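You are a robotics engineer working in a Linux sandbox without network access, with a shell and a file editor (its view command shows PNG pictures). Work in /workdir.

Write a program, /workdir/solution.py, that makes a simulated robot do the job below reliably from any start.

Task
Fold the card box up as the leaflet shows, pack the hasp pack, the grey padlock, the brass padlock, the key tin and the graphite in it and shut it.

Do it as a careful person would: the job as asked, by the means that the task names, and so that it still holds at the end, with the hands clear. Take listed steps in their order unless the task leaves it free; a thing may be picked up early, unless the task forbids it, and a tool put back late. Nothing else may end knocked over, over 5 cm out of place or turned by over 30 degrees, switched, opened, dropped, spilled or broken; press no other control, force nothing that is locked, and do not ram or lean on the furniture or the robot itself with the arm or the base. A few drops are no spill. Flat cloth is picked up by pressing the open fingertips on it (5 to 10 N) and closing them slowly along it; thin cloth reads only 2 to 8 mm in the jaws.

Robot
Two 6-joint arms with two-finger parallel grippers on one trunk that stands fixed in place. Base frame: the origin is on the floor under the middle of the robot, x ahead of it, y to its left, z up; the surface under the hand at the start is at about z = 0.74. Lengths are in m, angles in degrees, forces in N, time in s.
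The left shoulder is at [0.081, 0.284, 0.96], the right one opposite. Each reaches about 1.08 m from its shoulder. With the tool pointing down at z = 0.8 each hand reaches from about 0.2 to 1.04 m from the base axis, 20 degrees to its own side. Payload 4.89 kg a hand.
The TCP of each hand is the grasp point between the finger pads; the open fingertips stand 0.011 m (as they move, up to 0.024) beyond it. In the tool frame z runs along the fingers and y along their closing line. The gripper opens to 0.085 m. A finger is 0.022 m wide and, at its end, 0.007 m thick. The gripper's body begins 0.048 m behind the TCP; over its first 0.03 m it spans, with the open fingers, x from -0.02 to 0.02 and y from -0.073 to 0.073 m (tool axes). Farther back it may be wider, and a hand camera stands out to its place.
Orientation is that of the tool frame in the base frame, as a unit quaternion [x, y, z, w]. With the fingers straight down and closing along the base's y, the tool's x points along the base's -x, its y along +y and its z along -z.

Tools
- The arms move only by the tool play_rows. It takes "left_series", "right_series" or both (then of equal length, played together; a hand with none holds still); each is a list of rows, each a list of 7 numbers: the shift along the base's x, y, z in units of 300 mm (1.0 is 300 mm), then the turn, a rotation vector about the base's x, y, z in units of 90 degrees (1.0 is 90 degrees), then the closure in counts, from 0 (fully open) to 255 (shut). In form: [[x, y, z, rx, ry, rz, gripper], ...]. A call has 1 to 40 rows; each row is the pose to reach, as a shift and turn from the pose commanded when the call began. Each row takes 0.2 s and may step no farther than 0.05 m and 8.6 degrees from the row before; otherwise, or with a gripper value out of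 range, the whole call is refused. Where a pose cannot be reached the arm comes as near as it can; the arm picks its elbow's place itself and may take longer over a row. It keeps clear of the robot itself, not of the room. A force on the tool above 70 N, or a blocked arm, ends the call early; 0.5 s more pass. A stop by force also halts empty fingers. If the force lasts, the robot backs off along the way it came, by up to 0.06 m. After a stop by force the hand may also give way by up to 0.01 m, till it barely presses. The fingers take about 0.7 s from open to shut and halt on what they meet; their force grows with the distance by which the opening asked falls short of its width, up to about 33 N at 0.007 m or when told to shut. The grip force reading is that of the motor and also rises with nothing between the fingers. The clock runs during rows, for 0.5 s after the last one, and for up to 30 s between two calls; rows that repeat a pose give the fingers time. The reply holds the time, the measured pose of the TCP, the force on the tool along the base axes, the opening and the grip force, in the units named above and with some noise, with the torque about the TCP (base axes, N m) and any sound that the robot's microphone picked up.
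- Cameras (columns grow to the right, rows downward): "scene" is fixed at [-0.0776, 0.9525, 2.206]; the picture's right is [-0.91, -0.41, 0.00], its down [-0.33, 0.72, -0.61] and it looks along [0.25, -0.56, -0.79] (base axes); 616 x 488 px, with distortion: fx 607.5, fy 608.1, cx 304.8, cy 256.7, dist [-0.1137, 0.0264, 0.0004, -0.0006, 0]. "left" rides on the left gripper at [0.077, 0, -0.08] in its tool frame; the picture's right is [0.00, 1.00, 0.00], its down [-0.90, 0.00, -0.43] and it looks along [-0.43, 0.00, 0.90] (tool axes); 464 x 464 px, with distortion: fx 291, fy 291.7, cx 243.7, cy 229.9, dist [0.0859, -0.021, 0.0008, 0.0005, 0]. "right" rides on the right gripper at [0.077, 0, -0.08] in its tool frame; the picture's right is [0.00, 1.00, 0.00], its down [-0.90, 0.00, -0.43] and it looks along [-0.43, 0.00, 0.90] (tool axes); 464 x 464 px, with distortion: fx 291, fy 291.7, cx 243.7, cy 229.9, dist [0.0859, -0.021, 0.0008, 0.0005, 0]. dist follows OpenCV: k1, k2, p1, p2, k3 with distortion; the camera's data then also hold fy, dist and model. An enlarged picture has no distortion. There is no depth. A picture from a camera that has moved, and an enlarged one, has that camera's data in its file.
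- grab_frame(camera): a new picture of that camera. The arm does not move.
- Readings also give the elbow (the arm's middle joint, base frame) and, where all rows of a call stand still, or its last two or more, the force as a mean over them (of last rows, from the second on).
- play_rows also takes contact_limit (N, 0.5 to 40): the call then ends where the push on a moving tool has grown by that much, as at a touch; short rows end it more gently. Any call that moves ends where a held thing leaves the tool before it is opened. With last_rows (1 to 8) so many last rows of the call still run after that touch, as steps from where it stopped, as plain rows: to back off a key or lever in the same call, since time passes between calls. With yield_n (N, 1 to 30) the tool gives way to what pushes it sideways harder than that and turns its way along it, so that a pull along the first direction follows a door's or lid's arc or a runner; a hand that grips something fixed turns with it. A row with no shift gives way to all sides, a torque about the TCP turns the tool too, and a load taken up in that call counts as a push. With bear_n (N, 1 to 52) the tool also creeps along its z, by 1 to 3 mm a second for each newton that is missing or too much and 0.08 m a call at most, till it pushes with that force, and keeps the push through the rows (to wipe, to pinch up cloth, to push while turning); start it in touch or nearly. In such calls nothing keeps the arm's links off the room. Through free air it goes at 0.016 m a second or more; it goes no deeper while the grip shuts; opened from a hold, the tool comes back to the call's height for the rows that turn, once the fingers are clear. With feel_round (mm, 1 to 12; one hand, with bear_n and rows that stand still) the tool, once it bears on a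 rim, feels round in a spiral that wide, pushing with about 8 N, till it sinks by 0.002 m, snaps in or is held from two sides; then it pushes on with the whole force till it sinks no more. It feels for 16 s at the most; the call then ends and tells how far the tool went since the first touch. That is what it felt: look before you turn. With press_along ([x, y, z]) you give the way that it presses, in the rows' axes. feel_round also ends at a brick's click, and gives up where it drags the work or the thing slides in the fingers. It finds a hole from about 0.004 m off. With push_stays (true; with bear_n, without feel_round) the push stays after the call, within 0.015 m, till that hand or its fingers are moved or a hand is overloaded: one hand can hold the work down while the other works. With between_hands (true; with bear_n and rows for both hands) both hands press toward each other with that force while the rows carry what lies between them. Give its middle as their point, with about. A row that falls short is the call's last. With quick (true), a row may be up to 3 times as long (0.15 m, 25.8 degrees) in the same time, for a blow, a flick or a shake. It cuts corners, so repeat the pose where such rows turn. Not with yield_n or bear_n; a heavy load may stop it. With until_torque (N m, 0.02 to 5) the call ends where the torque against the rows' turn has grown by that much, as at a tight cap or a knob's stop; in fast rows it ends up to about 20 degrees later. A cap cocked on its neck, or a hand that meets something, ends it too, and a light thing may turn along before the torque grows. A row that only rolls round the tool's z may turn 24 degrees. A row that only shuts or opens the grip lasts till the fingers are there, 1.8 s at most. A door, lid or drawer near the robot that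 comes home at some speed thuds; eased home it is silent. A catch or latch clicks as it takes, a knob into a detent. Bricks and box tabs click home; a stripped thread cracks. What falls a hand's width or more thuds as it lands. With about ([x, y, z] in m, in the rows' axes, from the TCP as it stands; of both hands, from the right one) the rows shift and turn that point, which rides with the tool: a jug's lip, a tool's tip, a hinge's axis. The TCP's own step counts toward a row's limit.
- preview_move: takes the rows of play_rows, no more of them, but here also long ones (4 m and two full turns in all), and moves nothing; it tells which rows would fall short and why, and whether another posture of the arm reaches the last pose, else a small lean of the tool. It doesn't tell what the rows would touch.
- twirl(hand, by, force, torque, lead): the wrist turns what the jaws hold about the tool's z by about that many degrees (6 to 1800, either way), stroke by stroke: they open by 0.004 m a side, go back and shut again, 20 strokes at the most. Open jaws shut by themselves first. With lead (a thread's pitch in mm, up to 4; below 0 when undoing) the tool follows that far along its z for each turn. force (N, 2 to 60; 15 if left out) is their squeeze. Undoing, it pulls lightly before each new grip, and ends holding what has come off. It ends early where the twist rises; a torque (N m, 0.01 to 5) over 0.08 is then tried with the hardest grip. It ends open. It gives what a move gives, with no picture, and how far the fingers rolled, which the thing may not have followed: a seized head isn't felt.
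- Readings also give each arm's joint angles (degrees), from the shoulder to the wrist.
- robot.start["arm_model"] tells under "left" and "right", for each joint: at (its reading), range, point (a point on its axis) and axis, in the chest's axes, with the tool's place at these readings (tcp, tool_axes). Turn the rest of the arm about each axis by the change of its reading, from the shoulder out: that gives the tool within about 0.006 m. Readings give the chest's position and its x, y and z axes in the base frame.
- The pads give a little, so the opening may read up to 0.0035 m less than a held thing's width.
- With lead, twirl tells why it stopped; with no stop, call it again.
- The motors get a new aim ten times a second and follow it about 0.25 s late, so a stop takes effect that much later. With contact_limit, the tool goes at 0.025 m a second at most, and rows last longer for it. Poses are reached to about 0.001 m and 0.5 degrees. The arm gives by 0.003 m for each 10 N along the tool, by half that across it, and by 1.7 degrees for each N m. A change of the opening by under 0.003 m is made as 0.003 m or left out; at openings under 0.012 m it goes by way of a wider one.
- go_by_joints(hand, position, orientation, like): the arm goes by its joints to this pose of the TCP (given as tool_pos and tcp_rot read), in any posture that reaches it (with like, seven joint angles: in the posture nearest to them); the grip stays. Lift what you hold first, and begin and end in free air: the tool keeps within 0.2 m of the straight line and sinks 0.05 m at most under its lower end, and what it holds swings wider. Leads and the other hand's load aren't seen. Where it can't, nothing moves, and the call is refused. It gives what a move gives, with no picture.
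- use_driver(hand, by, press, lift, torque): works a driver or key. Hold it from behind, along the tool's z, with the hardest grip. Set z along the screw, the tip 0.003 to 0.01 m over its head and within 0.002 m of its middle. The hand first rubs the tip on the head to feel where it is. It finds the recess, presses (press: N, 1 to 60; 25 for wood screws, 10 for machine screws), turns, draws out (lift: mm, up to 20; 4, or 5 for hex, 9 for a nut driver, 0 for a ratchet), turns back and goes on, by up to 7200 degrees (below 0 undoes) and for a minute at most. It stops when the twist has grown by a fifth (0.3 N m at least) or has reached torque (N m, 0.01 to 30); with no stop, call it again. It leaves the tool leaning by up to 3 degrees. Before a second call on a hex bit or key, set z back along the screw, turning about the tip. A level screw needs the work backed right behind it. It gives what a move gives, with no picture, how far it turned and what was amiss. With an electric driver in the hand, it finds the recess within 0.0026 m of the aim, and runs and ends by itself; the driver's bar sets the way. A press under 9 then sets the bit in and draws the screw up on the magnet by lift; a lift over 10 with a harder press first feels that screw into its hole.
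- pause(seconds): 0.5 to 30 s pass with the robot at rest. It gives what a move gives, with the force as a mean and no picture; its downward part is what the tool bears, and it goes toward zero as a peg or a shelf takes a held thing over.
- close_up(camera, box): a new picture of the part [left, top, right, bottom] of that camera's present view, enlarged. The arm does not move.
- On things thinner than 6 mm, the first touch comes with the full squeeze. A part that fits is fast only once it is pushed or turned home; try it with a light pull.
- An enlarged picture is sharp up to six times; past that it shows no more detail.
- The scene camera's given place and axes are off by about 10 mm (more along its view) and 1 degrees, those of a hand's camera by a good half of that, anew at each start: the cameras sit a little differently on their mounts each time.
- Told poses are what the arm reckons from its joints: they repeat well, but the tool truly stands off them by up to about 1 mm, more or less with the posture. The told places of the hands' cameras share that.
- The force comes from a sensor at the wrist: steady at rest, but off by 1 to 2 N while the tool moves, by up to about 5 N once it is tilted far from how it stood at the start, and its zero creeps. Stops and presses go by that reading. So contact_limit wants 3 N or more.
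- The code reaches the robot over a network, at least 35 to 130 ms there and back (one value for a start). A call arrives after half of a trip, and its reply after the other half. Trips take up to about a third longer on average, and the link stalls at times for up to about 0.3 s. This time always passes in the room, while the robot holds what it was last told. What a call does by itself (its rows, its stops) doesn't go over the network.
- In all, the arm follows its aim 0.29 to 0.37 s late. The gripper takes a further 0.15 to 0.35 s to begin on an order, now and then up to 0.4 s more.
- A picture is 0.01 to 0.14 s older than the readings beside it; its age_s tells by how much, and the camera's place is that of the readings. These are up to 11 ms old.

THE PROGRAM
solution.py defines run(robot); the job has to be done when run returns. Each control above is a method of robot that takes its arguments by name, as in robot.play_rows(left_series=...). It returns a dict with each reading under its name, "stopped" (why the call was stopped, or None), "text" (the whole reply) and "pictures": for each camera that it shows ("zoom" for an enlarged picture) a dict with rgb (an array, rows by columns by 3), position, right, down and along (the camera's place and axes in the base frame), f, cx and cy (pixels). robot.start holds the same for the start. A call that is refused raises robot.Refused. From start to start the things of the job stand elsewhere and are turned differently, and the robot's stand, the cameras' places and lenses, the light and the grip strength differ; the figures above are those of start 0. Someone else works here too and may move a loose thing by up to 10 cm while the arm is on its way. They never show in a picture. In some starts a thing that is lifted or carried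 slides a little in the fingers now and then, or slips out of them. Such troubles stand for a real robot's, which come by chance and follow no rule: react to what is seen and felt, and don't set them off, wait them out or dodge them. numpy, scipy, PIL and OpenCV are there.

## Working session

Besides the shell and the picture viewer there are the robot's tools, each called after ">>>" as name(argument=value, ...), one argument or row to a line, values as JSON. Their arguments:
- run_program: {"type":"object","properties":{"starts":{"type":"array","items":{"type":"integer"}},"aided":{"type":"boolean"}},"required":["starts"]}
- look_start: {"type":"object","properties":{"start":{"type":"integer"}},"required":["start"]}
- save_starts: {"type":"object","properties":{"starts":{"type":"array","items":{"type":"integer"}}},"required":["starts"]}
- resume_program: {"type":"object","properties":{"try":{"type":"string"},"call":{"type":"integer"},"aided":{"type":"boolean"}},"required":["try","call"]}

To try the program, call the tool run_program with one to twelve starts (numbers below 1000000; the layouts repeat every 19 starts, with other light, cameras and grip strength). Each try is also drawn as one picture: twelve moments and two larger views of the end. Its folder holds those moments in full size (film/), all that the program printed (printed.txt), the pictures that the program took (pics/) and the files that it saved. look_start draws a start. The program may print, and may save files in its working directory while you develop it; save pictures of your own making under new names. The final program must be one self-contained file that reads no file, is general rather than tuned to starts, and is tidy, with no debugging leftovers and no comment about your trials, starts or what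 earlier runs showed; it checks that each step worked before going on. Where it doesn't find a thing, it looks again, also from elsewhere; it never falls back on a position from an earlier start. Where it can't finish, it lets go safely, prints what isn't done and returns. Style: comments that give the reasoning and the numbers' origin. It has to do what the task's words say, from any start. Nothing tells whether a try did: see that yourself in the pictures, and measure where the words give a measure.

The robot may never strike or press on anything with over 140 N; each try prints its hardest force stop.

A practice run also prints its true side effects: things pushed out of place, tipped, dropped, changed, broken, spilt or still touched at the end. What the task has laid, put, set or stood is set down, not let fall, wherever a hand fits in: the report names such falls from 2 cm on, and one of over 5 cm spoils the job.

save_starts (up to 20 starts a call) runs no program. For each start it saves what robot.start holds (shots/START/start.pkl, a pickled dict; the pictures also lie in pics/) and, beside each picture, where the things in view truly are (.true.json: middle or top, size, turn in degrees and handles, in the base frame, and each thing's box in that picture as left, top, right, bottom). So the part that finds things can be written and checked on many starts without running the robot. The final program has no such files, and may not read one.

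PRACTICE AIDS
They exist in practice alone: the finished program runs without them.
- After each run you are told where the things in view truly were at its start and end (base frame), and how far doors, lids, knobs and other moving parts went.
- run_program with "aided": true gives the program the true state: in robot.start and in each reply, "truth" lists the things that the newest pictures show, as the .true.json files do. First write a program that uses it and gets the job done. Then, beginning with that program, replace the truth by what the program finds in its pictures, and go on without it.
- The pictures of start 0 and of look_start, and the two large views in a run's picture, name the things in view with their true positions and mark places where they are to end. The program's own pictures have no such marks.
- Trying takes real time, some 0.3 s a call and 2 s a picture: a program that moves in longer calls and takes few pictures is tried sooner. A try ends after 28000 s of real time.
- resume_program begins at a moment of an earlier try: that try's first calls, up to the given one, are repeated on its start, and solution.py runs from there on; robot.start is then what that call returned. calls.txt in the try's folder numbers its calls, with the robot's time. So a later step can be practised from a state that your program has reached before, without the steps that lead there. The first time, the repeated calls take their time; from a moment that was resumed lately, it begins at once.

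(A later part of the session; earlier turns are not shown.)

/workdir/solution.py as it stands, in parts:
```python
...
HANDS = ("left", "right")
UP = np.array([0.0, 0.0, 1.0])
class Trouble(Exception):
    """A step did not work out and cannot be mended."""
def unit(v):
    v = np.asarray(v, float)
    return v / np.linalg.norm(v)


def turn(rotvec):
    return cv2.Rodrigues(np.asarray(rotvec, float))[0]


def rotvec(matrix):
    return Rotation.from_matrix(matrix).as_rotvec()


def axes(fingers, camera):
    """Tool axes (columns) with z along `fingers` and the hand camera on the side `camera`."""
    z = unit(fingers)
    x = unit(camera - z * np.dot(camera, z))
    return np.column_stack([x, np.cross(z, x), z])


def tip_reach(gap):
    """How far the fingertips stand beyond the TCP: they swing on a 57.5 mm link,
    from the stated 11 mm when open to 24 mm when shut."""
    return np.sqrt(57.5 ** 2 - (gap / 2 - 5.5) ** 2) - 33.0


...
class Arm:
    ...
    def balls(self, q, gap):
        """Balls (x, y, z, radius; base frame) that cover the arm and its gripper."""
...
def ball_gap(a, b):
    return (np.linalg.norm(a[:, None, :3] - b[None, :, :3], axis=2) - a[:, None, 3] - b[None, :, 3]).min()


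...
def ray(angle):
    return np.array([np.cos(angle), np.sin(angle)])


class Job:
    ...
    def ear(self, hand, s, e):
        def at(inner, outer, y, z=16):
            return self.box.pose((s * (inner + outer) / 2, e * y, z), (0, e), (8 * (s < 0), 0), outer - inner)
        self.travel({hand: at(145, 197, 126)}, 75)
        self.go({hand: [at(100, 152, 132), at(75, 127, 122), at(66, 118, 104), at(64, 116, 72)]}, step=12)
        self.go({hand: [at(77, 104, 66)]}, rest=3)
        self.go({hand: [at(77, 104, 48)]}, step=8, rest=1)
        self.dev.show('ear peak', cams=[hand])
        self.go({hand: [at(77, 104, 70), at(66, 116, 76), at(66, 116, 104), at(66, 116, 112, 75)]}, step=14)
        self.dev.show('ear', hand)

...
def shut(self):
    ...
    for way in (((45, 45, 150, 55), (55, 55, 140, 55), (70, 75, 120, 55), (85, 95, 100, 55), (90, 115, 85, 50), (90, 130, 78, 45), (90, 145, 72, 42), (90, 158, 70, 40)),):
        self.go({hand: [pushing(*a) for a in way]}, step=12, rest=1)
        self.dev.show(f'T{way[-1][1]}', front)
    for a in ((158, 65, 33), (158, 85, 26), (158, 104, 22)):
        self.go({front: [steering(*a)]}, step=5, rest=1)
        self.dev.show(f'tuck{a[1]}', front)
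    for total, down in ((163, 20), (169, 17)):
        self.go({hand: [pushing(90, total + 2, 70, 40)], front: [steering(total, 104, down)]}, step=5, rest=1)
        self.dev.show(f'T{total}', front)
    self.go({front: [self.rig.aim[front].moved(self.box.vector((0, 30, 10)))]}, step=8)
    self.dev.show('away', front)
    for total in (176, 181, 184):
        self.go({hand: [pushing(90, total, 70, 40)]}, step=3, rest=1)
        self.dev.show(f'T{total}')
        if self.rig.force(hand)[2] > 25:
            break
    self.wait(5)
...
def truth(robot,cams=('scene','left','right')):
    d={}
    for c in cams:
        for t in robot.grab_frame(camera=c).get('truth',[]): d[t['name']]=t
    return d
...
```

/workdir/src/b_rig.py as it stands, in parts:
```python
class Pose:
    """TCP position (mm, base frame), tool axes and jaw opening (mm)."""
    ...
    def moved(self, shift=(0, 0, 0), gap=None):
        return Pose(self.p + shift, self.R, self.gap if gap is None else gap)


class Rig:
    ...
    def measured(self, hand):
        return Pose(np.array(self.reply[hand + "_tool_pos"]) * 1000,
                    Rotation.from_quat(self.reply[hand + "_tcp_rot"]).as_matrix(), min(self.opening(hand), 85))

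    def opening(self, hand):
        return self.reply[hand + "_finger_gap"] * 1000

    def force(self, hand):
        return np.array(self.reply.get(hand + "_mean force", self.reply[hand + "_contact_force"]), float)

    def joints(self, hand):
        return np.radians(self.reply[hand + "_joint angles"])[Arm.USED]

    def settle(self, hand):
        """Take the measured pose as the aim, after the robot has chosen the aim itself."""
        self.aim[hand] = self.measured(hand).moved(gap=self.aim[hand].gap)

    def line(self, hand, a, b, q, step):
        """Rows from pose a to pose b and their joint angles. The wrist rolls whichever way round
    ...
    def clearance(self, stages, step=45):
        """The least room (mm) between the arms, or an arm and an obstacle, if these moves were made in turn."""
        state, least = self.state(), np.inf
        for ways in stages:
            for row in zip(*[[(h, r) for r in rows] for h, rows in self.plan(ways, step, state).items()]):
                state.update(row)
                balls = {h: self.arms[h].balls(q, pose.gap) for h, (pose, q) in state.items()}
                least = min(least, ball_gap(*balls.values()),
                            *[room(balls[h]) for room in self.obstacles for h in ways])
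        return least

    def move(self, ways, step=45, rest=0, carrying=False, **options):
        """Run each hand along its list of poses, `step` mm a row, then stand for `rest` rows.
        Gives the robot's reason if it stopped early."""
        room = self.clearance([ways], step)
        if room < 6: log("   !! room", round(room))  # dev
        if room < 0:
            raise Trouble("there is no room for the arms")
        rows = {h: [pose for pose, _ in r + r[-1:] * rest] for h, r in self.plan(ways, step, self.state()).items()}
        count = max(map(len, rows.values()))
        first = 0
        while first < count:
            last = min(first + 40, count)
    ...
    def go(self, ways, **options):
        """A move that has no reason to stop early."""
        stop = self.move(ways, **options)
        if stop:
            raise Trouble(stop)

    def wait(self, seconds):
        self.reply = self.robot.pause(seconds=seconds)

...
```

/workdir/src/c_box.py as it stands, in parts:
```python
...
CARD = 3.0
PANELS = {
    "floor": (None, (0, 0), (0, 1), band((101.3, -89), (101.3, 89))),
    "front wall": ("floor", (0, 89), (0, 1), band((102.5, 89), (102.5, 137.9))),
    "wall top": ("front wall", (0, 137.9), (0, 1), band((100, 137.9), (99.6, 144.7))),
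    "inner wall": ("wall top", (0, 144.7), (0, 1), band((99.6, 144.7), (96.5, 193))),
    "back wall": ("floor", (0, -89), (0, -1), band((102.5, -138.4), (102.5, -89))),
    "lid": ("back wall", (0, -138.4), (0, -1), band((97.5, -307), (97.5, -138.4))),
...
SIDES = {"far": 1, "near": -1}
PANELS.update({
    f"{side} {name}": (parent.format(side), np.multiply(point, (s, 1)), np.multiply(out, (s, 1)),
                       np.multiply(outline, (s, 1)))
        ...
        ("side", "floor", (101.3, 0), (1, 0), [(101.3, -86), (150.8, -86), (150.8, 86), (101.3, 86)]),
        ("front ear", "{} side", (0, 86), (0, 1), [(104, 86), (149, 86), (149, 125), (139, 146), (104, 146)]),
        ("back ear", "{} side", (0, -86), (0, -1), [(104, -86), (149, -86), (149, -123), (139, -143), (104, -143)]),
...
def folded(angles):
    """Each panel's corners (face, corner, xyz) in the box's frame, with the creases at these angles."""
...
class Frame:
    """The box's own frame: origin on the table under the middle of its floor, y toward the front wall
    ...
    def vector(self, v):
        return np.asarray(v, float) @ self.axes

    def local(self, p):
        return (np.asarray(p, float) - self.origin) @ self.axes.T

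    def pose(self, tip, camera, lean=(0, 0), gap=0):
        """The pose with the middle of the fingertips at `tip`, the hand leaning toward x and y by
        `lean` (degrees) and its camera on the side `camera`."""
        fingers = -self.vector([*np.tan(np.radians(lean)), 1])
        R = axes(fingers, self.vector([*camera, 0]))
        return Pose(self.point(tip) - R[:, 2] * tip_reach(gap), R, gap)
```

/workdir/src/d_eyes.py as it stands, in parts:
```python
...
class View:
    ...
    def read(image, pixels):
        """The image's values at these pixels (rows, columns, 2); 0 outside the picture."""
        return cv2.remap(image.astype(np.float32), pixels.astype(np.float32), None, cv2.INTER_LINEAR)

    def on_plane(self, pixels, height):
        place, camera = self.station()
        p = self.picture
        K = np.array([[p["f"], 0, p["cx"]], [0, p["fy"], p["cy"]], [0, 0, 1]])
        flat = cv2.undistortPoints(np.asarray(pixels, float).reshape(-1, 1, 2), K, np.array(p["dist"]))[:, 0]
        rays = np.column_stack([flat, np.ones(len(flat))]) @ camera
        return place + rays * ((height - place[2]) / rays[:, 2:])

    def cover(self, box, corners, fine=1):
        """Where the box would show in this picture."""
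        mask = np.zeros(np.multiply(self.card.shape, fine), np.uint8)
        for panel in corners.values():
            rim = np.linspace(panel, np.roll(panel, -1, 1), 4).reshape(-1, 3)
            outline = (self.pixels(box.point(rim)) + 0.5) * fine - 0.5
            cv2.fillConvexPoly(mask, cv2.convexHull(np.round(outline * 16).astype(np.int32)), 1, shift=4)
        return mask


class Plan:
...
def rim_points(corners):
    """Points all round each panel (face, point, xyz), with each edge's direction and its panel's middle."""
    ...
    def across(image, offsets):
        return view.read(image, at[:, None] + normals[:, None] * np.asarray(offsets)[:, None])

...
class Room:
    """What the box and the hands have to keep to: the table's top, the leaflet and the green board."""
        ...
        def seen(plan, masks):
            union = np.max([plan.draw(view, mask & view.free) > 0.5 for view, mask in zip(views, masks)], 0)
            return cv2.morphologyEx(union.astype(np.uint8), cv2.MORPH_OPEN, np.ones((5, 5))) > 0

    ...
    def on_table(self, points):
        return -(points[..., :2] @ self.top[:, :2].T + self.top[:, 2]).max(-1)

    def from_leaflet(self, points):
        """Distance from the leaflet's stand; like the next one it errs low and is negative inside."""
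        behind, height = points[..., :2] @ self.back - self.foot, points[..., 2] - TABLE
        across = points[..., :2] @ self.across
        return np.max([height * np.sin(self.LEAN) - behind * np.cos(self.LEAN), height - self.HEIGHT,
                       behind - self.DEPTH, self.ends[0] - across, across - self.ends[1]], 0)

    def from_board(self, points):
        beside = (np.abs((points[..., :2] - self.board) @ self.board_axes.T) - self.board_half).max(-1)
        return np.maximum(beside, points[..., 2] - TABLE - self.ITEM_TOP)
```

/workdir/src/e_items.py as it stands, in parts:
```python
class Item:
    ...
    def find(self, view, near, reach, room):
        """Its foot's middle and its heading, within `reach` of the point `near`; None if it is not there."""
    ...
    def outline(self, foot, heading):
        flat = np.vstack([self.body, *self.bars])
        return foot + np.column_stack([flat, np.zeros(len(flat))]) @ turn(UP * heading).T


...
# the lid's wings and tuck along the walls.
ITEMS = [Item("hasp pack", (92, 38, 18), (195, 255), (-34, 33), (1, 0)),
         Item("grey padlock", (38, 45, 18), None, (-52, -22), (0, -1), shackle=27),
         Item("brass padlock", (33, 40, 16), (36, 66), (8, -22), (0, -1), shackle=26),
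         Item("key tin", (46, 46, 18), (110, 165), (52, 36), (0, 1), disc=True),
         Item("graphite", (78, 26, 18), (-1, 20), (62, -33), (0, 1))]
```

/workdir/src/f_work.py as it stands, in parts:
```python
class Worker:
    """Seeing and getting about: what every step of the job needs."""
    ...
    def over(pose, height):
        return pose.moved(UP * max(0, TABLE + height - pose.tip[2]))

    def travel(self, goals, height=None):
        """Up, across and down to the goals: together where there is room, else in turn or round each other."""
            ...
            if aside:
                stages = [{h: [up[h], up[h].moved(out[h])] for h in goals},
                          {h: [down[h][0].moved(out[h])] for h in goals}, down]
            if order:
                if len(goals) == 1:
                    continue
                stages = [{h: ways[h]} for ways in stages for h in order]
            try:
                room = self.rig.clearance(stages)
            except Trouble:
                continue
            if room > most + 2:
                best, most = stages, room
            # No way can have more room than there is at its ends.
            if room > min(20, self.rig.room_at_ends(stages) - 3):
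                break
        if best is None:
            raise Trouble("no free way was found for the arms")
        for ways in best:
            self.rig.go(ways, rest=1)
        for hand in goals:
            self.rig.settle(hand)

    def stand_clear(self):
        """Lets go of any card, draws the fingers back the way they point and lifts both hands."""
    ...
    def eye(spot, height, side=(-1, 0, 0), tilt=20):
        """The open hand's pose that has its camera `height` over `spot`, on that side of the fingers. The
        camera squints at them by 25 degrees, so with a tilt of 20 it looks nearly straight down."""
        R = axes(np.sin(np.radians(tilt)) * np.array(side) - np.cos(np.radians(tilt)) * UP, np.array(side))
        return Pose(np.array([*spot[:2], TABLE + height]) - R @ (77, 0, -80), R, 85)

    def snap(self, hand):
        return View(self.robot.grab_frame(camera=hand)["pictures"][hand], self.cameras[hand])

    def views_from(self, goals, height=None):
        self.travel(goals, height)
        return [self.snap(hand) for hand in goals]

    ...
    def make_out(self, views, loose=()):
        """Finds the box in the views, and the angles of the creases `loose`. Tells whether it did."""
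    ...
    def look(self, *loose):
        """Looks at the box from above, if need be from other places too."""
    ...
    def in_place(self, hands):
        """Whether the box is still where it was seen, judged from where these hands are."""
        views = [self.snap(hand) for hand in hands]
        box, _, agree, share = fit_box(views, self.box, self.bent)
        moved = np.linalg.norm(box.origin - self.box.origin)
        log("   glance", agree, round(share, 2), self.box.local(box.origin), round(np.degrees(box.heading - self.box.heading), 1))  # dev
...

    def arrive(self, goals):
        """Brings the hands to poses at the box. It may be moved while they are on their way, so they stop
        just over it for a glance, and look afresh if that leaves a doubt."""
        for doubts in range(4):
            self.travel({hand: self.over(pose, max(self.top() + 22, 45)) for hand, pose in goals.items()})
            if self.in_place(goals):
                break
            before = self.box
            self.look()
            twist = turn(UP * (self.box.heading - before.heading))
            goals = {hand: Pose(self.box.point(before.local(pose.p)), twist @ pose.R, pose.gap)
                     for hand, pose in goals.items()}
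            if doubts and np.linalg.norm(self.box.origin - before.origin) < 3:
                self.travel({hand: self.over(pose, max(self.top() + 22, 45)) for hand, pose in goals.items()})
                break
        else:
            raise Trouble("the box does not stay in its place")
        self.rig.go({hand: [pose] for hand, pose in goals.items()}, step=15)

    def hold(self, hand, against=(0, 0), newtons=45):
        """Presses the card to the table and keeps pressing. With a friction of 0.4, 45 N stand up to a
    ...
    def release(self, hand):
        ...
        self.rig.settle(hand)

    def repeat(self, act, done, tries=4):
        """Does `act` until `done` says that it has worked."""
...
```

```bash
cd /workdir && python3 - <<'E'
p='/workdir/src/b_rig.py'; s=open(p).read()
s=s.replace('''        """The least room (mm) between the arms, or an arm and an obstacle, if these moves were made in turn."""
        state, least = self.state(), np.inf''','''        """Row by row, the room (mm) between the arms, or an arm and an obstacle, if these moves were made in turn."""
        state, rooms = self.state(), []''')
s=s.replace('''                least = min(least, ball_gap(*balls.values()),
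                            *[room(balls[h]) for room in self.obstacles for h in ways])
        return least''','''                rooms.append(min([ball_gap(*balls.values())] + [room(balls[h]) for room in self.obstacles for h in ways]))
        return rooms''')
s=s.replace('room = self.clearance([ways], step)','room = min(self.clearance([ways], step))')
open(p,'w').write(s)
p='/workdir/src/f_work.py'; s=open(p).read()
s=s.replace('''                room = self.rig.clearance(stages)
            except Trouble:
                continue
            if room > most + 2:
                best, most = stages, room
            # No way can have more room than there is at its ends.
            if room > min(20, self.rig.room_at_ends(stages) - 3):
                break''','''                rooms = self.rig.clearance(stages)
            except Trouble:
                continue
            if min(rooms) > most:
                best, most = stages, min(rooms) + 2
            # No way can have more room than there is at its ends.
            if min(rooms) > max(min(20, rooms[0] - 3, rooms[-1] - 3), 0):
                break''')
open(p,'w').write(s)
p='/workdir/src/d_eyes.py'; s=open(p).read()
a=s.index('    def on_plane'); b=s.index('    def cover')
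s=s[:a]+s[b:]
open(p,'w').write(s)
p='/workdir/src/e_items.py'; s=open(p).read()
s=s.replace('(-34, 33)','(-37, 33)').replace('(8, -22)','(9.5, -22)').replace('(52, 36)','(51, 36)').replace('(62, -33)','(62, -32)').replace('(38, 45, 18), None, (-52, -22), (0, -1), shackle=27','(36, 45, 18), None, (-52, -22), (0, -1), shackle=29')
open(p,'w').write(s)
E
cat > src/g_fold.py <<'E'


def sweep(a, b, step):
    """Angles from a to b degrees, in radians."""
    return np.radians(np.linspace(a, b, int(abs(b - a) / step) + 2))


def lid_point(wall, lid, along, inward=0):
    """The point `along` the lid from its crease and `inward` off it, with the two creases at these angles."""
    wall, total = np.radians([wall, wall + lid])
    out, z = 49.4 * ray(wall) + along * ray(total) + inward * ray(total + np.pi / 2)
    return np.array([0, -89 - out, CARD / 2 + z])


class Folder(Worker):
    """The folds of the leaflet. A crease keeps about 0.6 of the angle that it is bent to, if it is held
    there for some seconds, so each flap is bent far past its place while the other hand holds the card down.

    Flaps are worked with the back of a shut finger, because open fingers curl in under a push. That back is
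    5.7 mm off the tool's axis at the tip and steps out to 12.7 mm at 6.5 mm above it."""
    PAD, STEP = 5.7, (12.7, 6.5)

    def flap_poses(self, hinge, out, camera):
        """Gives poses of the shut hand by how far out from the hinge, and how high, its tip is."""
        def at(outward, height):
            return self.box.pose([*(np.array(hinge) + np.array(out) * outward), height], camera)
        return at

    def pry(self, hand, at, length, start, end=80):
        """Lifts a flap that lies at `start` degrees. The finger stands on the table and pushes the edge with
        15 N, so that friction carries it up along its arc. Gives how far out of place the edge was felt."""
        rig, start = self.rig, start if start > 7 else 0
        out, zero = unit(at(1, 0).p - at(0, 0).p), rig.force(hand)
        span, rise = length * ray(np.radians(start))
        rig.go({hand: [at(length + 9, 3)]}, step=4)
        rig.go({hand: [at(length + 9, -1.5)]}, step=1, rest=1)
        table = -1.5 + max(0.3 * (rig.force(hand) - zero)[2], 0.5)      # the arm gives 0.3 mm a newton
        log("   table", round(table, 1), self.box.axes @ (rig.force(hand) - zero))  # dev
        reach = span - 8
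        for _ in range(3):
            rig.go({hand: [at(self.PAD + reach, table - 0.5)]}, step=4)
            push = (rig.force(hand) - zero) @ out
            slid = (rig.measured(hand).p - at(self.PAD, 0).p) @ out + 1.5 - span
            log("   push", round(push, 1), round(reach, 1), "slid", round(slid, 1), self.box.axes @ rig.force(hand))  # dev
            if push > 12.5:
                break
            reach -= min(4, (15 - push) / 1.7)      # finger and arm together give 1 mm for 1.7 N
        if push < 8 and not start:
            raise Trouble("the flap's edge was not felt")
        way = []
        for a in sweep(start + 3, end, 6):
            # From 15 degrees on the flap needs ever less of the push, and the tip moves down its face.
            short = np.interp(np.degrees(a), [15, 50], [span + slid - reach, 3])
            sink = np.interp(np.degrees(a), [10, 50], [0, 5])
            way.append(at(self.PAD + slid + (length - short) * np.cos(a) + 1.5 * np.sin(a),
                          table + (length - 1) * np.sin(a) - sink - rise))
        rig.go({hand: way}, step=8)
        rig.go({hand: [at(length * 0.6, length - 4), at(length + 8, length - 6), at(length + 16, 8)]}, step=12)
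        return 0 if start else slid

    def crease(self, hand, at, length, slid, peak, seconds):
        """Pushes a flap that stands at 25 degrees or more over to `peak`, holds it and lets it come back."""
        def pushing(a):
            if a < np.pi / 2:
                return at(*(length * ray(a) + (slid + 13.5, -15)))
            # Past the upright the finger's lowest corner bears on the flap, 11 mm from its edge.
            normal = ray(a - np.pi / 2)
            corner = min([(-self.PAD, 0), (-self.STEP[0], self.STEP[1])], key=lambda c: normal @ c)
            return at(*((slid, CARD / 2) + (length - 11) * ray(a) + CARD / 2 * normal - corner))

        self.rig.go({hand: [pushing(a) for a in sweep(30, peak, 10)]}, step=12, rest=1)
        self.rig.wait(seconds)
        self.show("peak", hand)  # dev
        self.rig.go({hand: [pushing(a) for a in sweep(peak, 75, 15)] + [at(length * 0.5 + 18, length + 12)]}, step=12)

    def fold(self, name, hand, along, camera, holding, peak, least):
        """Folds a flap, with the finger `along` its crease, until it stays at `least` degrees."""
        _, hinge, out, outline = PANELS[name]
        length = np.max(np.subtract(outline, hinge) @ out)
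        at = self.flap_poses(hinge + along * np.abs(out)[::-1], out, camera)
        holder = HANDS[hand == "left"]

        def act(attempt):
            angle = self.bent.get(name, 0)
            self.arrive({hand: at(length + 9, 10), holder: self.box.pose(*holding)})
            self.hold(holder, out)
            slid = self.pry(hand, at, length, angle) if angle < 25 else 0
            self.bent[name] = 0.58 * peak
            self.crease(hand, at, length, slid, peak + (angle >= 25) * 5 * attempt, 10)
            self.release(holder)

        def done():
            self.look(name)
            return self.bent[name] >= least

        self.repeat(act, done)

    @property
    def leftward(self):
        return -1 if self.box.mirrored else 1

    def sides(self):
        """The side with more room goes first. It is then a handle to bring the blank to a better place."""
        m = self.leftward
        room = {"far": self.room.from_leaflet(self.box.point((180, 25 * m, 5))),
                "near": self.room.on_table(self.box.point((-160, 25 * m, 0))) - 15}
        log("   side room", room)  # dev
        for k, side in enumerate(sorted(SIDES, key=room.get, reverse=True)):
            s = SIDES[side]
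            # The left hand has to touch the table, since the right one would be too near its own base
            # for that. The floor stops the ears, and with them the side, at about 150 degrees.
            self.fold(f"{side} side", "left", 25 * m, (0, m), ((-s * 38, -45 * m, 10), (0, -m), (0, -15 * m), 50), 156, 76)
            self.bent.update({f"{side} {end} ear": -12 for end in ("front", "back")})
            if k == 0:
                self.make_room(s)

    def best_place(self):
        """The way (frames) to the place where the other folds are easiest, clear of the leaflet and the board."""
        room, now = self.room, self.box
        rim = rim_points(folded(self.bent))[0][0, ::3]
        # Where fingertips will stand beside the sides, the wings and the two ends, and the room behind them.
        tips = np.array([(s * x, y, 0) for s in (1, -1) for x, y in ((160, 25), (160, -25), (148, -205), (148, -265))]
                        + [(0, 202, 0), (0, -357, 0)], float)
        backs = tips * (1.13, 1.05, 1)
        # A hard touch nearer than 345 mm to the right arm's base can set that arm shaking.
        right_tips = np.array([(-38, 0, 0), (0, 202, 0) if now.mirrored else (0, -357, 0), (-25, -287, 0)], float)

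        def cost(box):
            edge = box.point(np.vstack([rim, backs]))
            lack = [8 - room.from_leaflet(edge).min(), 20 - room.from_board(edge).min(),
                    15 - room.on_table(box.point(tips)).min(),
                    345 - np.linalg.norm(box.point(right_tips)[:, :2] - self.rig.arms["right"].points[0, :2], axis=1).min()]
            # Squarely before the robot, and a little to the right, both arms reach every part.
            off = np.abs(box.point((0, -77, 0))[:2] - (500, -235)) @ (0.3, 0.15)
            return 10 * np.maximum(lack, 0).sum() + off + 90 * abs(box.axes[1, 0])

        def free(box):
            edge = box.point(rim)
            return min(room.from_leaflet(edge).min(), room.from_board(edge).min())

        square = np.degrees(np.angle(np.exp(1j * (self.leftward * np.pi / 2 - now.heading))))
        moves = [np.array([x - now.origin[0], y - now.origin[1], square + degrees])
                 for x in range(400, 561, 10) for y in range(-360, -99, 20) for degrees in range(-20, 21, 4)]
        for move in sorted(moves + [np.zeros(3)], key=lambda move: cost(now.moved(*move))):
            way = [now.moved(*move * share) for share in np.linspace(0, 1, 7)]
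            if min(map(free, way)) >= min(free(now) - 1, 8):
                log("   goal", way[-1].origin, round(np.degrees(way[-1].heading)), "move", move, "cost", round(cost(way[-1])))  # dev
                return way

    def make_room(self, s):
        """Slides the blank by its standing side."""
        def pinch(box, z, gap):
            return box.pose((s * 102.5, 0, z), (0, self.leftward), gap=gap)

        def act(attempt):
            self.arrive({"left": pinch(self.box, 25, 34)})
            way = self.best_place()
            self.rig.go({"left": [pinch(way[0], 25, 0)]}, rest=1)
            self.rig.go({"left": [pinch(box, 25.5, 0) for box in way]}, step=15, rest=1)
            self.box = goals[0] = way[-1]
            self.rig.go({"left": [pinch(self.box, 25, 34)]}, rest=2)

        def done():
            self.look()
            return np.linalg.norm(self.box.origin - goals[0].origin) < 8 and abs(self.box.heading - goals[0].heading) < 0.06

        goals = self.best_place()[-1:]
        self.repeat(act, done)

    def ears(self, end):
        """The inner finger's back sweeps each ear in, while the outer finger passes outside the side wall.
        The jaws then narrow, so that the pad keeps the wall up while the ear is bent on to 155 degrees."""
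        e = 1 if end == "front" else -1
        hand, holder = (self.front, self.back)[::e]
        names = {f"{side} {end} ear": s for side, s in SIDES.items()}

        def jaws(s, inner, outer, y, z=16):
            return self.box.pose((s * (inner + outer) / 2, e * y, z), (0, e), (8 * (s < 0), 0), outer - inner)

        def act(attempt):
            todo = {name: s for name, s in names.items() if self.bent[name] < 55}
            self.arrive({hand: jaws(next(iter(todo.values())), 138, 150, 126),
                         holder: self.box.pose((0, -60 if e > 0 else 35, 10), (0, -e), (0, -12 * e), 60)})
            self.hold(holder)
            for name, s in todo.items():
                if self.rig.aim[hand].tip[2] > TABLE + 50:
                    self.travel({hand: jaws(s, 138, 150, 126)}, 75)
                self.rig.go({hand: [jaws(s, *a) for a in ((100, 150, 132), (75, 127, 122), (66, 118, 104), (64, 116, 72))]}, step=12)
                self.rig.go({hand: [jaws(s, 77, 104, 66)]}, rest=3)
                self.rig.go({hand: [jaws(s, 77, 104, 48)]}, step=8, rest=1)
                self.show("ear peak", hand)  # dev
                self.rig.go({hand: [jaws(s, *a) for a in ((77, 104, 70), (66, 116, 76), (66, 116, 104), (66, 116, 112, 75))]}, step=14)
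                self.bent[name] = 83
            self.release(holder)

        def done():
            self.look(*names)
            return all(self.bent[name] >= 55 for name in names)

        self.repeat(act, done)

    def front_wall(self):
        """Raises the front wall by its free end and rolls that over the ears until its tabs click in."""
        hand, rig = self.front, self.rig
        at = self.flap_poses((0, 141.3), (0, 1), (-1, 0))
        creases = ("front wall", "wall top", "inner wall")

        def jaws(inner, outer):
            """The pose with the two fingertips at these (y, z)."""
            (y, z), across = np.add(inner, outer) / 2, np.subtract(outer, inner)
            lean = -np.degrees(np.arctan2(across[1], across[0]))
            return self.box.pose((-45, y, z), (-1, 0), (0, lean), np.linalg.norm(across))

        def touch(wall, top, total):
            """Where a fingertip bears on the inner wall, for these angles of the wall, its top and all three."""
            wall, top, total = np.radians([wall, wall + top, total])
            hinge = np.array([89, CARD / 2]) + 48.9 * ray(wall) + 6.8 * ray(top)
            if total < np.radians(95):
                return hinge + 48 * ray(total) + (13.5, -15)
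            normal = ray(total - np.pi / 2)
            corner = min([(0, 0), (-self.PAD, 0), (-self.STEP[0], self.STEP[1])], key=lambda c: normal @ c)
            return hinge + 35 * ray(total) + CARD / 2 * normal - corner

        def roll():
            # Each crease takes a share of the bend by its leverage; the shut fingers follow that shape.
            way = [touch(*a) for a in ((0, 10, 40), (3, 15, 60), (10, 20, 78), (20, 22, 94), (35, 23, 115),
                                       (55, 24, 140), (70, 22, 162))]
            rig.go({hand: [jaws(p, p) for p in [(207, 16)] + way]}, step=10)
            # The inner finger keeps the end down while the outer one opens out behind the wall.
            tip = way[-1] - (4, 0)
            rig.go({hand: [jaws(tip, outer) for outer in ((130, 62), (122, 40), (102.9, 38))]}, step=5, rest=2)
            way = [jaws(touch(90, top, total), (91, z)) for top, total, z in
                   ((22, 182, 36), (22, 197, 32), (22, 215, 28), (25, 232, 24), (32, 247, 20), (45, 260, 17))]
            rig.go({hand: way + [jaws((79.5, 16), (90.5, 16))]}, step=3, rest=3)
            self.bent.update(zip(creases, (90, 92, 88)))
            self.show("rolled", hand)  # dev

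        def lock():
            # The pinch leaves the tabs 4 mm above their slots. The other hand presses the wall's top with
            # 40 N (its aim lies 13 mm low, as the arm gives), and they snap in as the pinch eases.
            def top(z):
                return self.box.pose((60, 84, z), (0, -1), (14, -22))

            self.travel({self.back: top(66)}, 75)
            rig.go({self.back: [top(46)]}, step=3, rest=1)
            for z in (38, 37, 35):
                rig.go({hand: [rig.aim[hand].moved(gap=0)]}, rest=2)
                rig.go({self.back: [top(z)]}, step=3, rest=1)
                rig.go({hand: [rig.aim[hand].moved(gap=11)]}, rest=2)
                self.show(f"press {z} clicks {rig.clicks}", hand)  # dev
                if rig.clicks >= 2:
                    break
            rig.go({hand: [rig.aim[hand].moved(gap=30)]}, rest=3)
            rig.go({hand: [jaws((70, 90), (100, 90))], self.back: [top(90)]}, step=10)

        def act(attempt):
            angle = sum(self.bent.get(name, 0) for name in creases)
            rig.clicks = 0
            self.arrive({hand: at(61, 10), self.back: self.box.pose((0, -60, 10), (0, -1), (0, -12), 60)})
            self.hold(self.back, (0, 1))
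            if angle < 25:
                self.pry(hand, at, 52, angle, 85)
            roll()
            self.release(self.back)
            lock()

        def done():
            if not rig.clicks:
                self.bent.update(zip(creases, (50, 15, 50)))
            self.look(*creases[::2] if not rig.clicks else creases[:1])
            return rig.clicks and self.bent["front wall"] > 80

        self.repeat(act, done)
        self.bent.update(zip(creases, (90, 92, 88)))
        self.bent.update({f"{side} {name}": 89 for side in SIDES for name in ("side", "front ear")})

    def tuck(self):
        """The tuck is the handle to raise the back wall by. It is left at about 67 degrees: from there a
        finger can steer it into the box, where it then bears on the front wall and keeps the lid shut."""
        self.fold("tuck", self.back, 0, (-1, 0), ((0, -175, 10), (0, 1), (0, 20), 60), 112, 55)

    def back_wall(self, end):
        """Swings the back wall upright by the tuck and brings it back to `end` degrees."""
        hand, rig = self.back, self.rig

        def held(wall, gap=0, depth=18):
            # The hand turns less than the lid does, to keep clear of the other one.
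            tuck = self.bent["tuck"] - wall / 5
            a = np.radians(tuck)
            return self.box.pose(lid_point(wall, 0, 168.6 + depth * np.cos(a), depth * np.sin(a)), (-1, 0),
                                 (0, wall + tuck - 90), gap)

        def act(attempt):
            start = self.bent.get("back wall", 0)
            self.arrive({hand: held(start, 36, 50), self.front: self.box.pose((0, -10, 16), (0, -1), (0, 35), 60)})
            self.hold(self.front, newtons=15)
            rig.go({hand: [held(start, 36)]}, step=15)
            rig.go({hand: [held(start)]}, rest=1)
            rig.go({hand: [held(a) for a in np.degrees(sweep(start, 98, 10))]}, step=20, rest=1, carrying=True)
            self.show("raised", hand)  # dev
            raised.append(attempt)
            if end:
                rig.wait(6 + 10 * attempt)
            rig.go({hand: [held(a) for a in np.degrees(sweep(98, end, 10))]}, step=20, rest=0 if end else 15)
            rig.go({hand: [held(end, 40)]}, rest=2)
            rig.go({hand: [held(end, 40, 80)]})
            self.bent["back wall"] = end
            self.release(self.front)

        def done():
            self.look("back wall", "tuck")
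            return raised and (self.bent["back wall"] > 22 if end else self.bent["back wall"] < 20)

        raised = []
        self.repeat(act, done)

    def wings(self):
        """The wings have to stand square or a little more, or they meet the sides when the lid comes down."""
        m = self.leftward
        for side, s in SIDES.items():
            self.fold(f"{side} wing", "left", -235 + 30 * m, (0, m),
                      ((-s * 25, -232 - 53 * m, 10), (0, -m), (0, -20 * m), 50), 164, 86)
E
cat > src/h_pack.py <<'E'


class Packer(Folder):
    """Packing, with the left hand, which is on the board's side; and shutting the lid."""
    BOARD = 11      # the board's thickness
    GRIP = 3.5      # fingertips above a thing's foot

    def __init__(self, robot):
        super().__init__(robot)
        self.seen = {}      # where each thing was last seen: its foot and its heading

    def ground(self, point):
        """The point under `point` on the board, the box's floor or the table."""
        point = np.array([*point[:2], TABLE])
        if self.room.from_board(point) < -5:
            return point + UP * self.BOARD
        return point + UP * CARD * np.all(np.abs(self.box.local(point)[:2]) < (101, 89))

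    def spot(self, item, view, near, reach):
        """Looks for the thing in the view, and once more if it lies higher or lower than supposed."""
        found = item.find(view, self.ground(near), reach, self.room)
        if found and self.ground(found[0])[2] != found[0][2]:
            found = item.find(view, self.ground(found[0]), 15, self.room)
        if found:
            self.seen[item.name] = found[:2]
        self.compare_item(item, found)  # dev
        return bool(found)

    def seek(self, item, near):
        """Looks for the thing round `near`, on the board and in the box, each from up to three sides."""
        for side in np.array([(-1, 0, 0), (0, 1, 0), (0, -1, 0)]):
            for place in (near, self.room.board, self.box.origin):
                place = self.ground(place)
                with contextlib.suppress(Trouble):
                    view, = self.views_from({"left": self.eye(place + 70 * side, 260, side, 0)}, max(self.top(), 150) + 20)
                    if self.spot(item, view, place, 200):
                        return view
        raise Trouble(f"the {item.name} was not found")

    def skim(self, goal, least=45, **options):
        """Takes the left hand to over the goal, as low as the box allows, so that what slips falls little.
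        A thing sticks out up to 60 mm from the fingers; farther out the hand is higher than a 45 degree cone."""
        rim = self.box.point(rim_points(folded(self.bent))[0][1])

        def clear(pose):
            away = np.linalg.norm(rim[:, :2] - pose.p[:2], axis=1)
            return self.over(pose, max(least, np.max(rim[:, 2] - TABLE + 20 - np.maximum(away - 60, 0))))

        start = clear(self.rig.aim["left"])
        way = self.rig.line("left", start, clear(goal), self.rig.joints("left"), 28)[0]
        self.rig.go({"left": [start] + [clear(pose) for pose in way]}, rest=1, **options)
        self.rig.settle("left")

    def grasp(self, item):
        """The poses to take the thing and to put it down; of the ways to hold it, the one with the least
        turning. Close to its base the arm only reaches with the hand leaning."""
        foot, heading = self.seen[item.name]
        place, along = self.box.point([*item.place, CARD]), self.box.vector([*item.along, 0])
        headings = np.radians(np.arange(0, 180, 15)) if item.disc else [heading]
        others = [other.outline(*self.seen[other.name]) for other in ITEMS if other is not item and other.name in self.seen]
        ways = []
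        for heading, sign, lean in itertools.product(headings, (1, -1), (0, 15, -15)):
            long = np.array([*ray(heading), 0])
            R0, R1 = (axes(-UP, sign * v) @ turn((0, np.radians(lean), 0)) for v in (long, along))
            take, put = (Pose(p + UP * (self.GRIP + abs(lean) / 7) - R[:, 2] * tip_reach(item.width), R, item.width)
                         for p, R in ((foot, R0), (place, R1)))
            fingers = foot + np.outer((1, -1), R0[:, 1]) * (item.width / 2 + 12)
            crowded = max([0] + [25 - np.linalg.norm(rim - finger, axis=1).min() for rim in others for finger in fingers])
            turning = np.linalg.norm(rotvec(R0.T @ self.rig.aim["left"].R)) + 0.5 * np.linalg.norm(rotvec(R0.T @ R1))
            ways.append((turning + abs(lean) + crowded * item.disc, take, put))
        for _, take, put in sorted(ways, key=lambda way: way[0]):
            with contextlib.suppress(Trouble):
                stages = [{"left": [self.over(take, 75), take, self.over(take, 75), self.over(put, 75), put]}]
                if min(self.rig.clearance(stages)) > 5:
                    return take, put
        raise Trouble(f"the {item.name} is out of reach")

    def take(self, item, spare):
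        """Picks the thing up, with `spare` mm of room beside each finger. Gives the poses of `grasp`."""
        rig = self.rig
        for _ in range(5):
            # It may be moved while the hand is on its way, so it is looked at again from just above.
            foot = self.seen[item.name][0]
            self.skim(self.grasp(item)[0].moved(gap=85), 75)
            if not self.spot(item, self.snap("left"), foot, 110):
                self.seek(item, foot)
            elif np.linalg.norm(self.seen[item.name][0] - foot) < 12:
                break
        else:
            raise Trouble(f"the {item.name} does not stay in its place")
        take, put = self.grasp(item)
        wide = take.moved(gap=item.width + 2 * spare)
        rig.go({"left": [self.over(wide, 75)]}, rest=2)
        rig.go({"left": [wide.moved(UP * (item.height + 2))]}, step=20)
        # Near its base the arm takes a hard touch badly, unless it comes at 4 mm a second.
        slow = np.linalg.norm(take.p[:2] - rig.arms["left"].points[0, :2]) < 345
        rig.go({"left": [wide]}, step=0.8 if slow else 2, contact_limit=8)
        # 4 mm short of the width give 12 to 20 N, which holds a padlock and spares a carton.
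        for squeeze in (4, 7):
            rig.go({"left": [take.moved(gap=item.width - squeeze)]}, rest=3)
            log("   grip", item.name, rig.opening("left"), rig.reply["left_gripper_force"])  # dev
            if self.holds(item):
                return take, put
        raise Trouble(f"the {item.name} was not gripped")

    def holds(self, item):
        return abs(self.rig.opening("left") - item.width) < 5 and self.rig.reply["left_gripper_force"] > 7

    def set_down(self, item, pose):
        """Lowers the thing until it touches and lets it go. It may have slid down in the fingers."""
        rig, pose = self.rig, pose.moved(gap=self.rig.aim["left"].gap)
        rig.go({"left": [pose.moved(UP * 24)]}, step=20, carrying=True)
        stop = rig.move({"left": [pose.moved(-UP * 1.5)]}, step=2, contact_limit=6, carrying=True)
        high = rig.measured("left").p[2] - pose.p[2]
        log("   set down", round(high, 1), rig.force("left"), (stop or "")[:80])  # dev
        if high > 13:
            return False
        rig.go({"left": [rig.aim["left"].moved(gap=item.width + 8)]}, rest=3)
        rig.go({"left": [self.over(rig.aim["left"], 75)]}, step=20)
        return True

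    def packed(self, item):
        """Whether the thing lies on the floor, clear of where the wings, the tuck and the back wall come."""
        x, y, _ = self.box.local(item.outline(*self.seen[item.name])).T
        return np.abs(x).max() < 91 and y.min() > -80 and y.max() < 70

    def pack(self, item):
        rig = self.rig

        def act(attempt):
            take, put = self.take(item, 7 if attempt % 2 == 0 else 4.5)
            try:
                before = self.box
                self.skim(put.moved(gap=rig.aim["left"].gap), carrying=True)
                if not self.in_place(HANDS) and self.make_out([self.snap(hand) for hand in HANDS]):
                    put = self.box.adopt(put, before)
                    self.skim(put.moved(gap=rig.aim["left"].gap), carrying=True)
                if not self.holds(item):
                    raise Trouble(f"the {item.name} slipped out")
                if not self.set_down(item, put):
                    raise Trouble(f"something is in the way of the {item.name}")
            except Trouble:
                if self.holds(item):
                    self.skim(take.moved(gap=rig.aim["left"].gap), carrying=True)
                    self.set_down(item, take)
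                raise
            finally:
                self.seen[item.name] = self.ground(rig.aim["left"].tip), self.seen[item.name][1]

        def done():
            near = self.seen[item.name][0]
            if rig.aim["left"].tip[2] < TABLE + 100:
                rig.go({"left": [self.over(rig.aim["left"].moved(gap=85), 130)]}, rest=2)
            if not self.spot(item, self.snap("left"), near, 60):
                self.seek(item, near)
            return self.packed(item)

        if not self.seen:
            # The right hand watches the box from beside it; one view of the board serves for all the things.
            self.travel({"right": self.eye(self.box.origin - (0, 300, 0), 400)})
            view = self.seek(item, self.room.board)
            for other in ITEMS:
                self.spot(other, view, self.room.board, 200)
        elif item.name not in self.seen:
            self.seek(item, self.room.board)
        self.repeat(act, done, 6)

    def shut(self):
        """The back hand pushes the lid over from outside. With the lid 22 degrees short of shut the front
        hand turns the tuck in, and both go down together until the tuck is behind the front wall."""
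        hand, rig = self.back, self.rig

        def pushing(wall, total, along, lean):
            off = CARD / 2 + 9 * abs(np.sin(np.radians(total + lean)))      # the fingertip's corner touches
            return self.box.pose(lid_point(wall, total - wall, along, -off), (0, 1), (0, -lean))

        def steering(total, tuck, down):
            a = np.radians(tuck)
            point = lid_point(90, total - 90, 168.6 + down * np.cos(a) + 1.5 * np.sin(a), down * np.sin(a) - 1.5 * np.cos(a))
            return self.box.pose(point + (0, 3, -5), (-1, 0), (0, 60))

        def jammed(zero):
            # Rightly steered, the lid goes down under 7 N.
            return (rig.force(hand) - zero)[2] > 11

        def act(attempt):
            start = self.bent["back wall"] + 0.77 * self.bent.get("lid", 0)
            way = [a for a in ((35, 35, 150, 55), (45, 45, 150, 55), (55, 55, 140, 55), (70, 75, 120, 55),
                               (85, 95, 100, 55), (90, 115, 85, 50), (90, 130, 78, 45), (90, 145, 72, 42)) if a[1] > start]
            first = pushing(start - 14, start - 14, 195, 55) if start < 60 else pushing(90, 140, 72, 42).moved(UP * 25)
            self.arrive({hand: first, self.front: self.box.pose((0, 135, 88), (-1, 0), (0, 60))})
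            zero = rig.force(hand)
            rig.go({hand: [pushing(*a) for a in way + [(90, 158, 70, 40)]]}, step=12, rest=1)
            self.bent.update({"back wall": 90, "lid": 70})
            self.show("T158", self.front)  # dev
            for tuck in (104, 111, 118):
                rig.go({self.front: [steering(158, *a) for a in ((65, 33), (85, 26), (tuck, 22))]}, step=5, rest=1)
                self.show(f"tuck {tuck}", self.front)  # dev
                for total, down in ((163, 20), (166, 18), (169, 17)):
                    rig.go({hand: [pushing(90, total + 2, 70, 40)], self.front: [steering(total, tuck, down)]}, step=5, rest=1)
                    self.show(f"T{total}", self.front)  # dev
                    if jammed(zero):
                        break
                else:
                    break
                rig.go({hand: [pushing(90, 158, 70, 40)], self.front: [steering(158, 85, 26)]}, step=5, rest=1)
            else:
                raise Trouble("the lid jams")
            rig.go({self.front: [rig.aim[self.front].moved(self.box.vector((0, 30, 10)))]}, step=8)
            for total in (176, 181, 184, 186):
                rig.go({hand: [pushing(90, total, 70, 40)]}, step=3, rest=1)
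                self.show(f"T{total}", self.front)  # dev
                if (rig.force(hand) - zero)[2] > 7 and total > 181 or (rig.force(hand) - zero)[2] > 20:
                    break
            rig.wait(8)
            rig.go({hand: [rig.aim[hand].moved(UP * 80)]}, step=8)
            self.bent.update({"lid": 91, "tuck": 90})

        def done():
            self.look()
            # Seen from low behind, a lid that has come up again stands out above the front wall.
            low = self.eye(self.box.point((0, -270, 0)), 190, self.box.vector((0, -1, 0)), -25)
            views = self.views_from({hand: low}) + [self.snap(self.front)]
            return self.make_out(views, ("lid",)) and self.bent["lid"] > 87

        self.repeat(act, done)

    def steps(self):
        return [("find the blank", self.survey),
                ("fold the sides up", self.sides),
                ("fold the front ears in", lambda: self.ears("front")),
                ("lock the front wall", self.front_wall),
                ("fold the back ears in", lambda: self.ears("back")),
                ("lift the tuck", self.tuck),
                ("fold the back wall up", lambda: self.back_wall(0)),
                ("fold the wings in", self.wings),
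                ("raise the lid", lambda: self.back_wall(40)),
                *[(f"pack the {item.name}", lambda item=item: self.pack(item)) for item in ITEMS],
                ("shut the lid", self.shut)]
E
cat > src/i_run.py <<'E'


def run(robot):
    job = Packer(robot)
    steps = job.steps()
    try:
        while steps:
            steps[0][1]()
            steps.pop(0)
        print("The box is folded, packed and shut.")
    except (Trouble, robot.Refused) as trouble:
        print(f"Stopped, because {trouble}. Not done: {', '.join(name for name, _ in steps)}.")
    job.stand_clear()
E
python3 - <<'E'
p='/workdir/src/c_box.py'; s=open(p).read()
s=s.replace('''    def pose(self, tip''','''    def adopt(self, pose, old):
        """The pose that stands to this frame as `pose` does to the frame `old`."""
        return Pose(self.point(old.local(pose.p)), turn(UP * (self.heading - old.heading)) @ pose.R, pose.gap)

    def pose(self, tip''')
open(p,'w').write(s)
p='/workdir/src/f_work.py'; s=open(p).read()
s=s.replace('''            twist = turn(UP * (self.box.heading - before.heading))
            goals = {hand: Pose(self.box.point(before.local(pose.p)), twist @ pose.R, pose.gap)
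                     for hand, pose in goals.items()}
''','''            goals = {hand: self.box.adopt(pose, before) for hand, pose in goals.items()}
''')
open(p,'w').write(s)
p='/workdir/src/e_items.py'; s=open(p).read()
s=s.replace('''        flat = np.vstack([self.body, *self.bars])
''','''        flat = np.vstack([*np.linspace(self.body, np.roll(self.body, 1, 0), 8), *self.bars])
''')
open(p,'w').write(s)
E
cat > src/dev1.py <<'E'


# ---------------- dev harness ----------------
import pickle, time, base64, traceback, zlib
np.set_printoptions(precision=1,suppress=True,linewidth=200)
LOG=open('log.txt','w')
def log(*a): print(*a,file=LOG,flush=True)
def true_frame(d):
    ps=[];ls=[]
    L={'card box front wall':(0,89),'card box back wall':(0,-89),'card box left side':(101.3,0),'card box right side':(-101.3,0)}
    for n,l in L.items():
        if n in d: ps.append(d[n]['pivot'][:2]); ls.append(l)
    if 'card box' in d: ps.append(d['card box']['centre'][:2]); ls.append((0,0))
    if 'card box lid' in d and 'card box back wall' in d and abs(d['card box back wall']['now'])<3:
        ps.append(d['card box lid']['pivot'][:2]); ls.append((0,-138.4))
        if abs(d['card box lid']['now'])<3: ps.append(d['card box lid']['centre'][:2]); ls.append((0,-222.7))
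    if len(ps)<2: return None
    P=np.array(ps)@[1,1j]*1000; Lc=np.array(ls)@[1,1j]
    r=np.sum((P-P.mean())*np.conj(Lc-Lc.mean())); r/=abs(r); o=P.mean()-r*Lc.mean()
    return Frame(o.real,o.imag,np.angle(r)+np.pi/2)
class Proxy:
    def __init__(s,r):
        s.r=r; s.n=0; s.start=dict(r.start); s.Refused=r.Refused; s.truth={}; s.pics=0; s.tag=''
    def __getattr__(s,k):
        def f(**kw):
            t=s.r.__getattribute__(k)(**kw) if hasattr(type(s.r),k) else getattr(s.r,k)(**kw); s.n+=1
            if k!='grab_frame':
                s.truth={}
                if t.get('stopped'): log('   STOP',t['stopped'][:200])
                if t.get('heard'): log('   HEARD',t['heard'])
            else:
                s.truth.update({x['name']:x for x in t.get('truth') or []})
                if KEEP: pickle.dump((kw['camera'],t['pictures'][kw['camera']],t.get('truth')),open(f'pic{s.n:03d}.pkl','wb'))
            return t
        return f
SHORT={'lid':'lid','lid flap':'tuck'}
def angles(job):
    out=[]; known=job.__dict__.setdefault('known',{})
    for n,t in job.robot.truth.items():
        if n.startswith('card box') and 'now' in t:
            m=n[9:]; m=SHORT.get(m) or ''.join(w[0] for w in m.split())
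            if abs(t['now']-known.get(m,0))>1.5: out.append(f"{m}={t['now']:.0f}"); known[m]=t['now']
    return ' '.join(out)
def compare(job):
    B=true_frame(job.robot.truth)
    if B is not None:
        log(f"   [{job.rig.reply['clock']:.0f}s #{job.robot.n}] true at",job.box.local(B.origin)[:2],'%.1f'%((np.degrees(B.heading-job.box.heading)+180)%360-180),angles(job))
def show(job,tag,cam):
    g=job.rig
    if SHOW: job.robot.grab_frame(camera=cam)
    log(f"   [{g.reply['clock']:.0f}s #{job.robot.n}]",tag,'FL',job.box.axes@g.force('left'),'FR',job.box.axes@g.force('right'),angles(job))
def compare_item(job,item,found):
    t=job.robot.truth.get(item.name); s=''
    if t and found:
        a=np.radians(t['yaw']+(90 if item.shackle else 0)); c=np.array(t['centre'][:2])*1000-ray(a)*item.shackle/2
        per=360 if item.shackle else 180; e=found[0][:2]-c
        s='err %.1f %.1f %.0f tilt %s'%(e@ray(a),e@ray(a+np.pi/2),0 if item.disc else (np.degrees(found[1]-a)+per/2)%per-per/2,t.get('tilt'))
    log(f'   #{job.robot.n} spot',item.name,found and (job.box.local(found[0]),round(found[2],2)),s)
Worker.compare,Worker.show,Worker.compare_item=compare,show,compare_item
def dump(job):
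    return dict(box=job.box and job.box.__dict__,room=job.room and job.room.__dict__,bent=job.bent,seen=job.seen,cams={h:c.__dict__ for h,c in job.cameras.items()},model=job.robot.start['arm_model'])
def restore(job,st):
    job.box=Frame.__new__(Frame); job.box.__dict__.update(st['box']); job.room=Room.__new__(Room); job.room.__dict__.update(st['room'])
    job.bent,job.seen=dict(st['bent']),dict(st['seen'])
    for h,c in st['cams'].items(): job.cameras[h].__dict__.update(c)
    job.front,job.back=HANDS[::-1] if job.box.mirrored else HANDS
    job.rig.obstacles.append(lambda balls: (job.room.from_leaflet(balls[:, :3]) - balls[:, 3]).min())
def run(robot):
    global print
    robot=Proxy(robot); first=0; t0=time.time()
    print=lambda *a,file=None,flush=None: LOG.write(' '.join(map(str,a))+'\n') and LOG.flush()
    if STATE:
        st=pickle.loads(zlib.decompress(base64.b64decode(STATE))); first=st['step']; robot.n=st['call']
        robot.start={**robot.pause(seconds=0.5),'arm_model':st['model']}
    job=Packer(robot)
    if STATE: restore(job,st)
    try:
        for k,(name,step) in list(enumerate(job.steps()))[first:LAST]:
            pickle.dump({**dump(job),'step':k,'call':robot.n},open(f'state{k}.pkl','wb'))
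            log(f"== {k} {name} #{robot.n} {job.rig.reply['clock']:.0f}s real {time.time()-t0:.0f}")
            HOOK(job,k)
            step()
        log('DONE',job.rig.reply['clock'],round(time.time()-t0))
    except Exception:
        log('FAILED',traceback.format_exc()[-700:])
    job.stand_clear()
def HOOK(job,k): pass
E
cat > tools/build.py <<'E'
"""build.py [final] [show] [keep] [last=N] [resume=RUN:STEP] [hook=file]"""
import sys,pickle,glob,base64,zlib
o=dict((a.split('=')+[1])[:2] for a in sys.argv[1:])
src=''.join(open(f).read() for f in sorted(glob.glob('/workdir/src/[a-i]_*.py')))
if 'final' in o:
    src=''.join(l for l in src.splitlines(True) if not l.rstrip().endswith('# dev'))
else:
    src+=open('/workdir/src/dev1.py').read(); state=None
    if 'resume' in o:
        r,k=o['resume'].split(':'); b=open(f'/workdir/runs/{r}/state{k}.pkl','rb').read()
        state=base64.b64encode(zlib.compress(b)).decode(); print('resume',r,'call',pickle.loads(b)['call'])
    src+=f"SHOW={'show' in o}\nKEEP={'keep' in o}\nLAST={int(o.get('last',99))}\nSTATE={state!r}\n"
    if 'hook' in o: src+=open(o['hook']).read()
compile(src,'s','exec')
open('/workdir/solution.py','w').write(src); print(len(src.splitlines()),'lines')
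E
python3 tools/build.py show; head -20 runs/039_start17/calls.txt | cut -c1-200; ls runs/039_start17 runs/039_start17/pics | head -40; du -sh runs; df -h /workdir | tail -1
```

```text
1518 lines
1 0.1 s grab_frame
2 0.2 s grab_frame
3 0.3 s grab_frame
4 4.5 s play_rows
5 5.8 s play_rows
6 7.1 s play_rows
7 8.8 s play_rows
8 10.5 s play_rows
9 11.8 s play_rows
10 15.3 s play_rows
11 15.4 s grab_frame
12 17.8 s play_rows
13 17.9 s grab_frame
14 22.4 s play_rows
15 33.0 s pause
16 33.1 s grab_frame
17 36.8 s play_rows
18 38.1 s play_rows
19 39.4 s play_rows
20 39.5 s grab_frame
runs/039_start17:
calls.txt
dbg00.jpg
dbg01.jpg
dbg02.jpg
dbg03.jpg
dbg04.jpg
dbg05.jpg
dbg06.jpg
dbg07.jpg
dbg08.jpg
dbg09.jpg
film
film.png
log.txt
pics
printed.txt
solution.py

runs/039_start17/pics:
385_scene.json
385_scene.png
386_left.json
386_left.png
387_right.json
387_right.png
388_scene.json
388_scene.png
389_left.json
389_left.png
390_right.json
390_right.png
392_scene.json
392_scene.png
393_left.json
393_left.png
394_right.json
394_right.png
395_right.json
395_right.png
857M	runs
/dev/vda        252G  2.3G   79G   3% /
```

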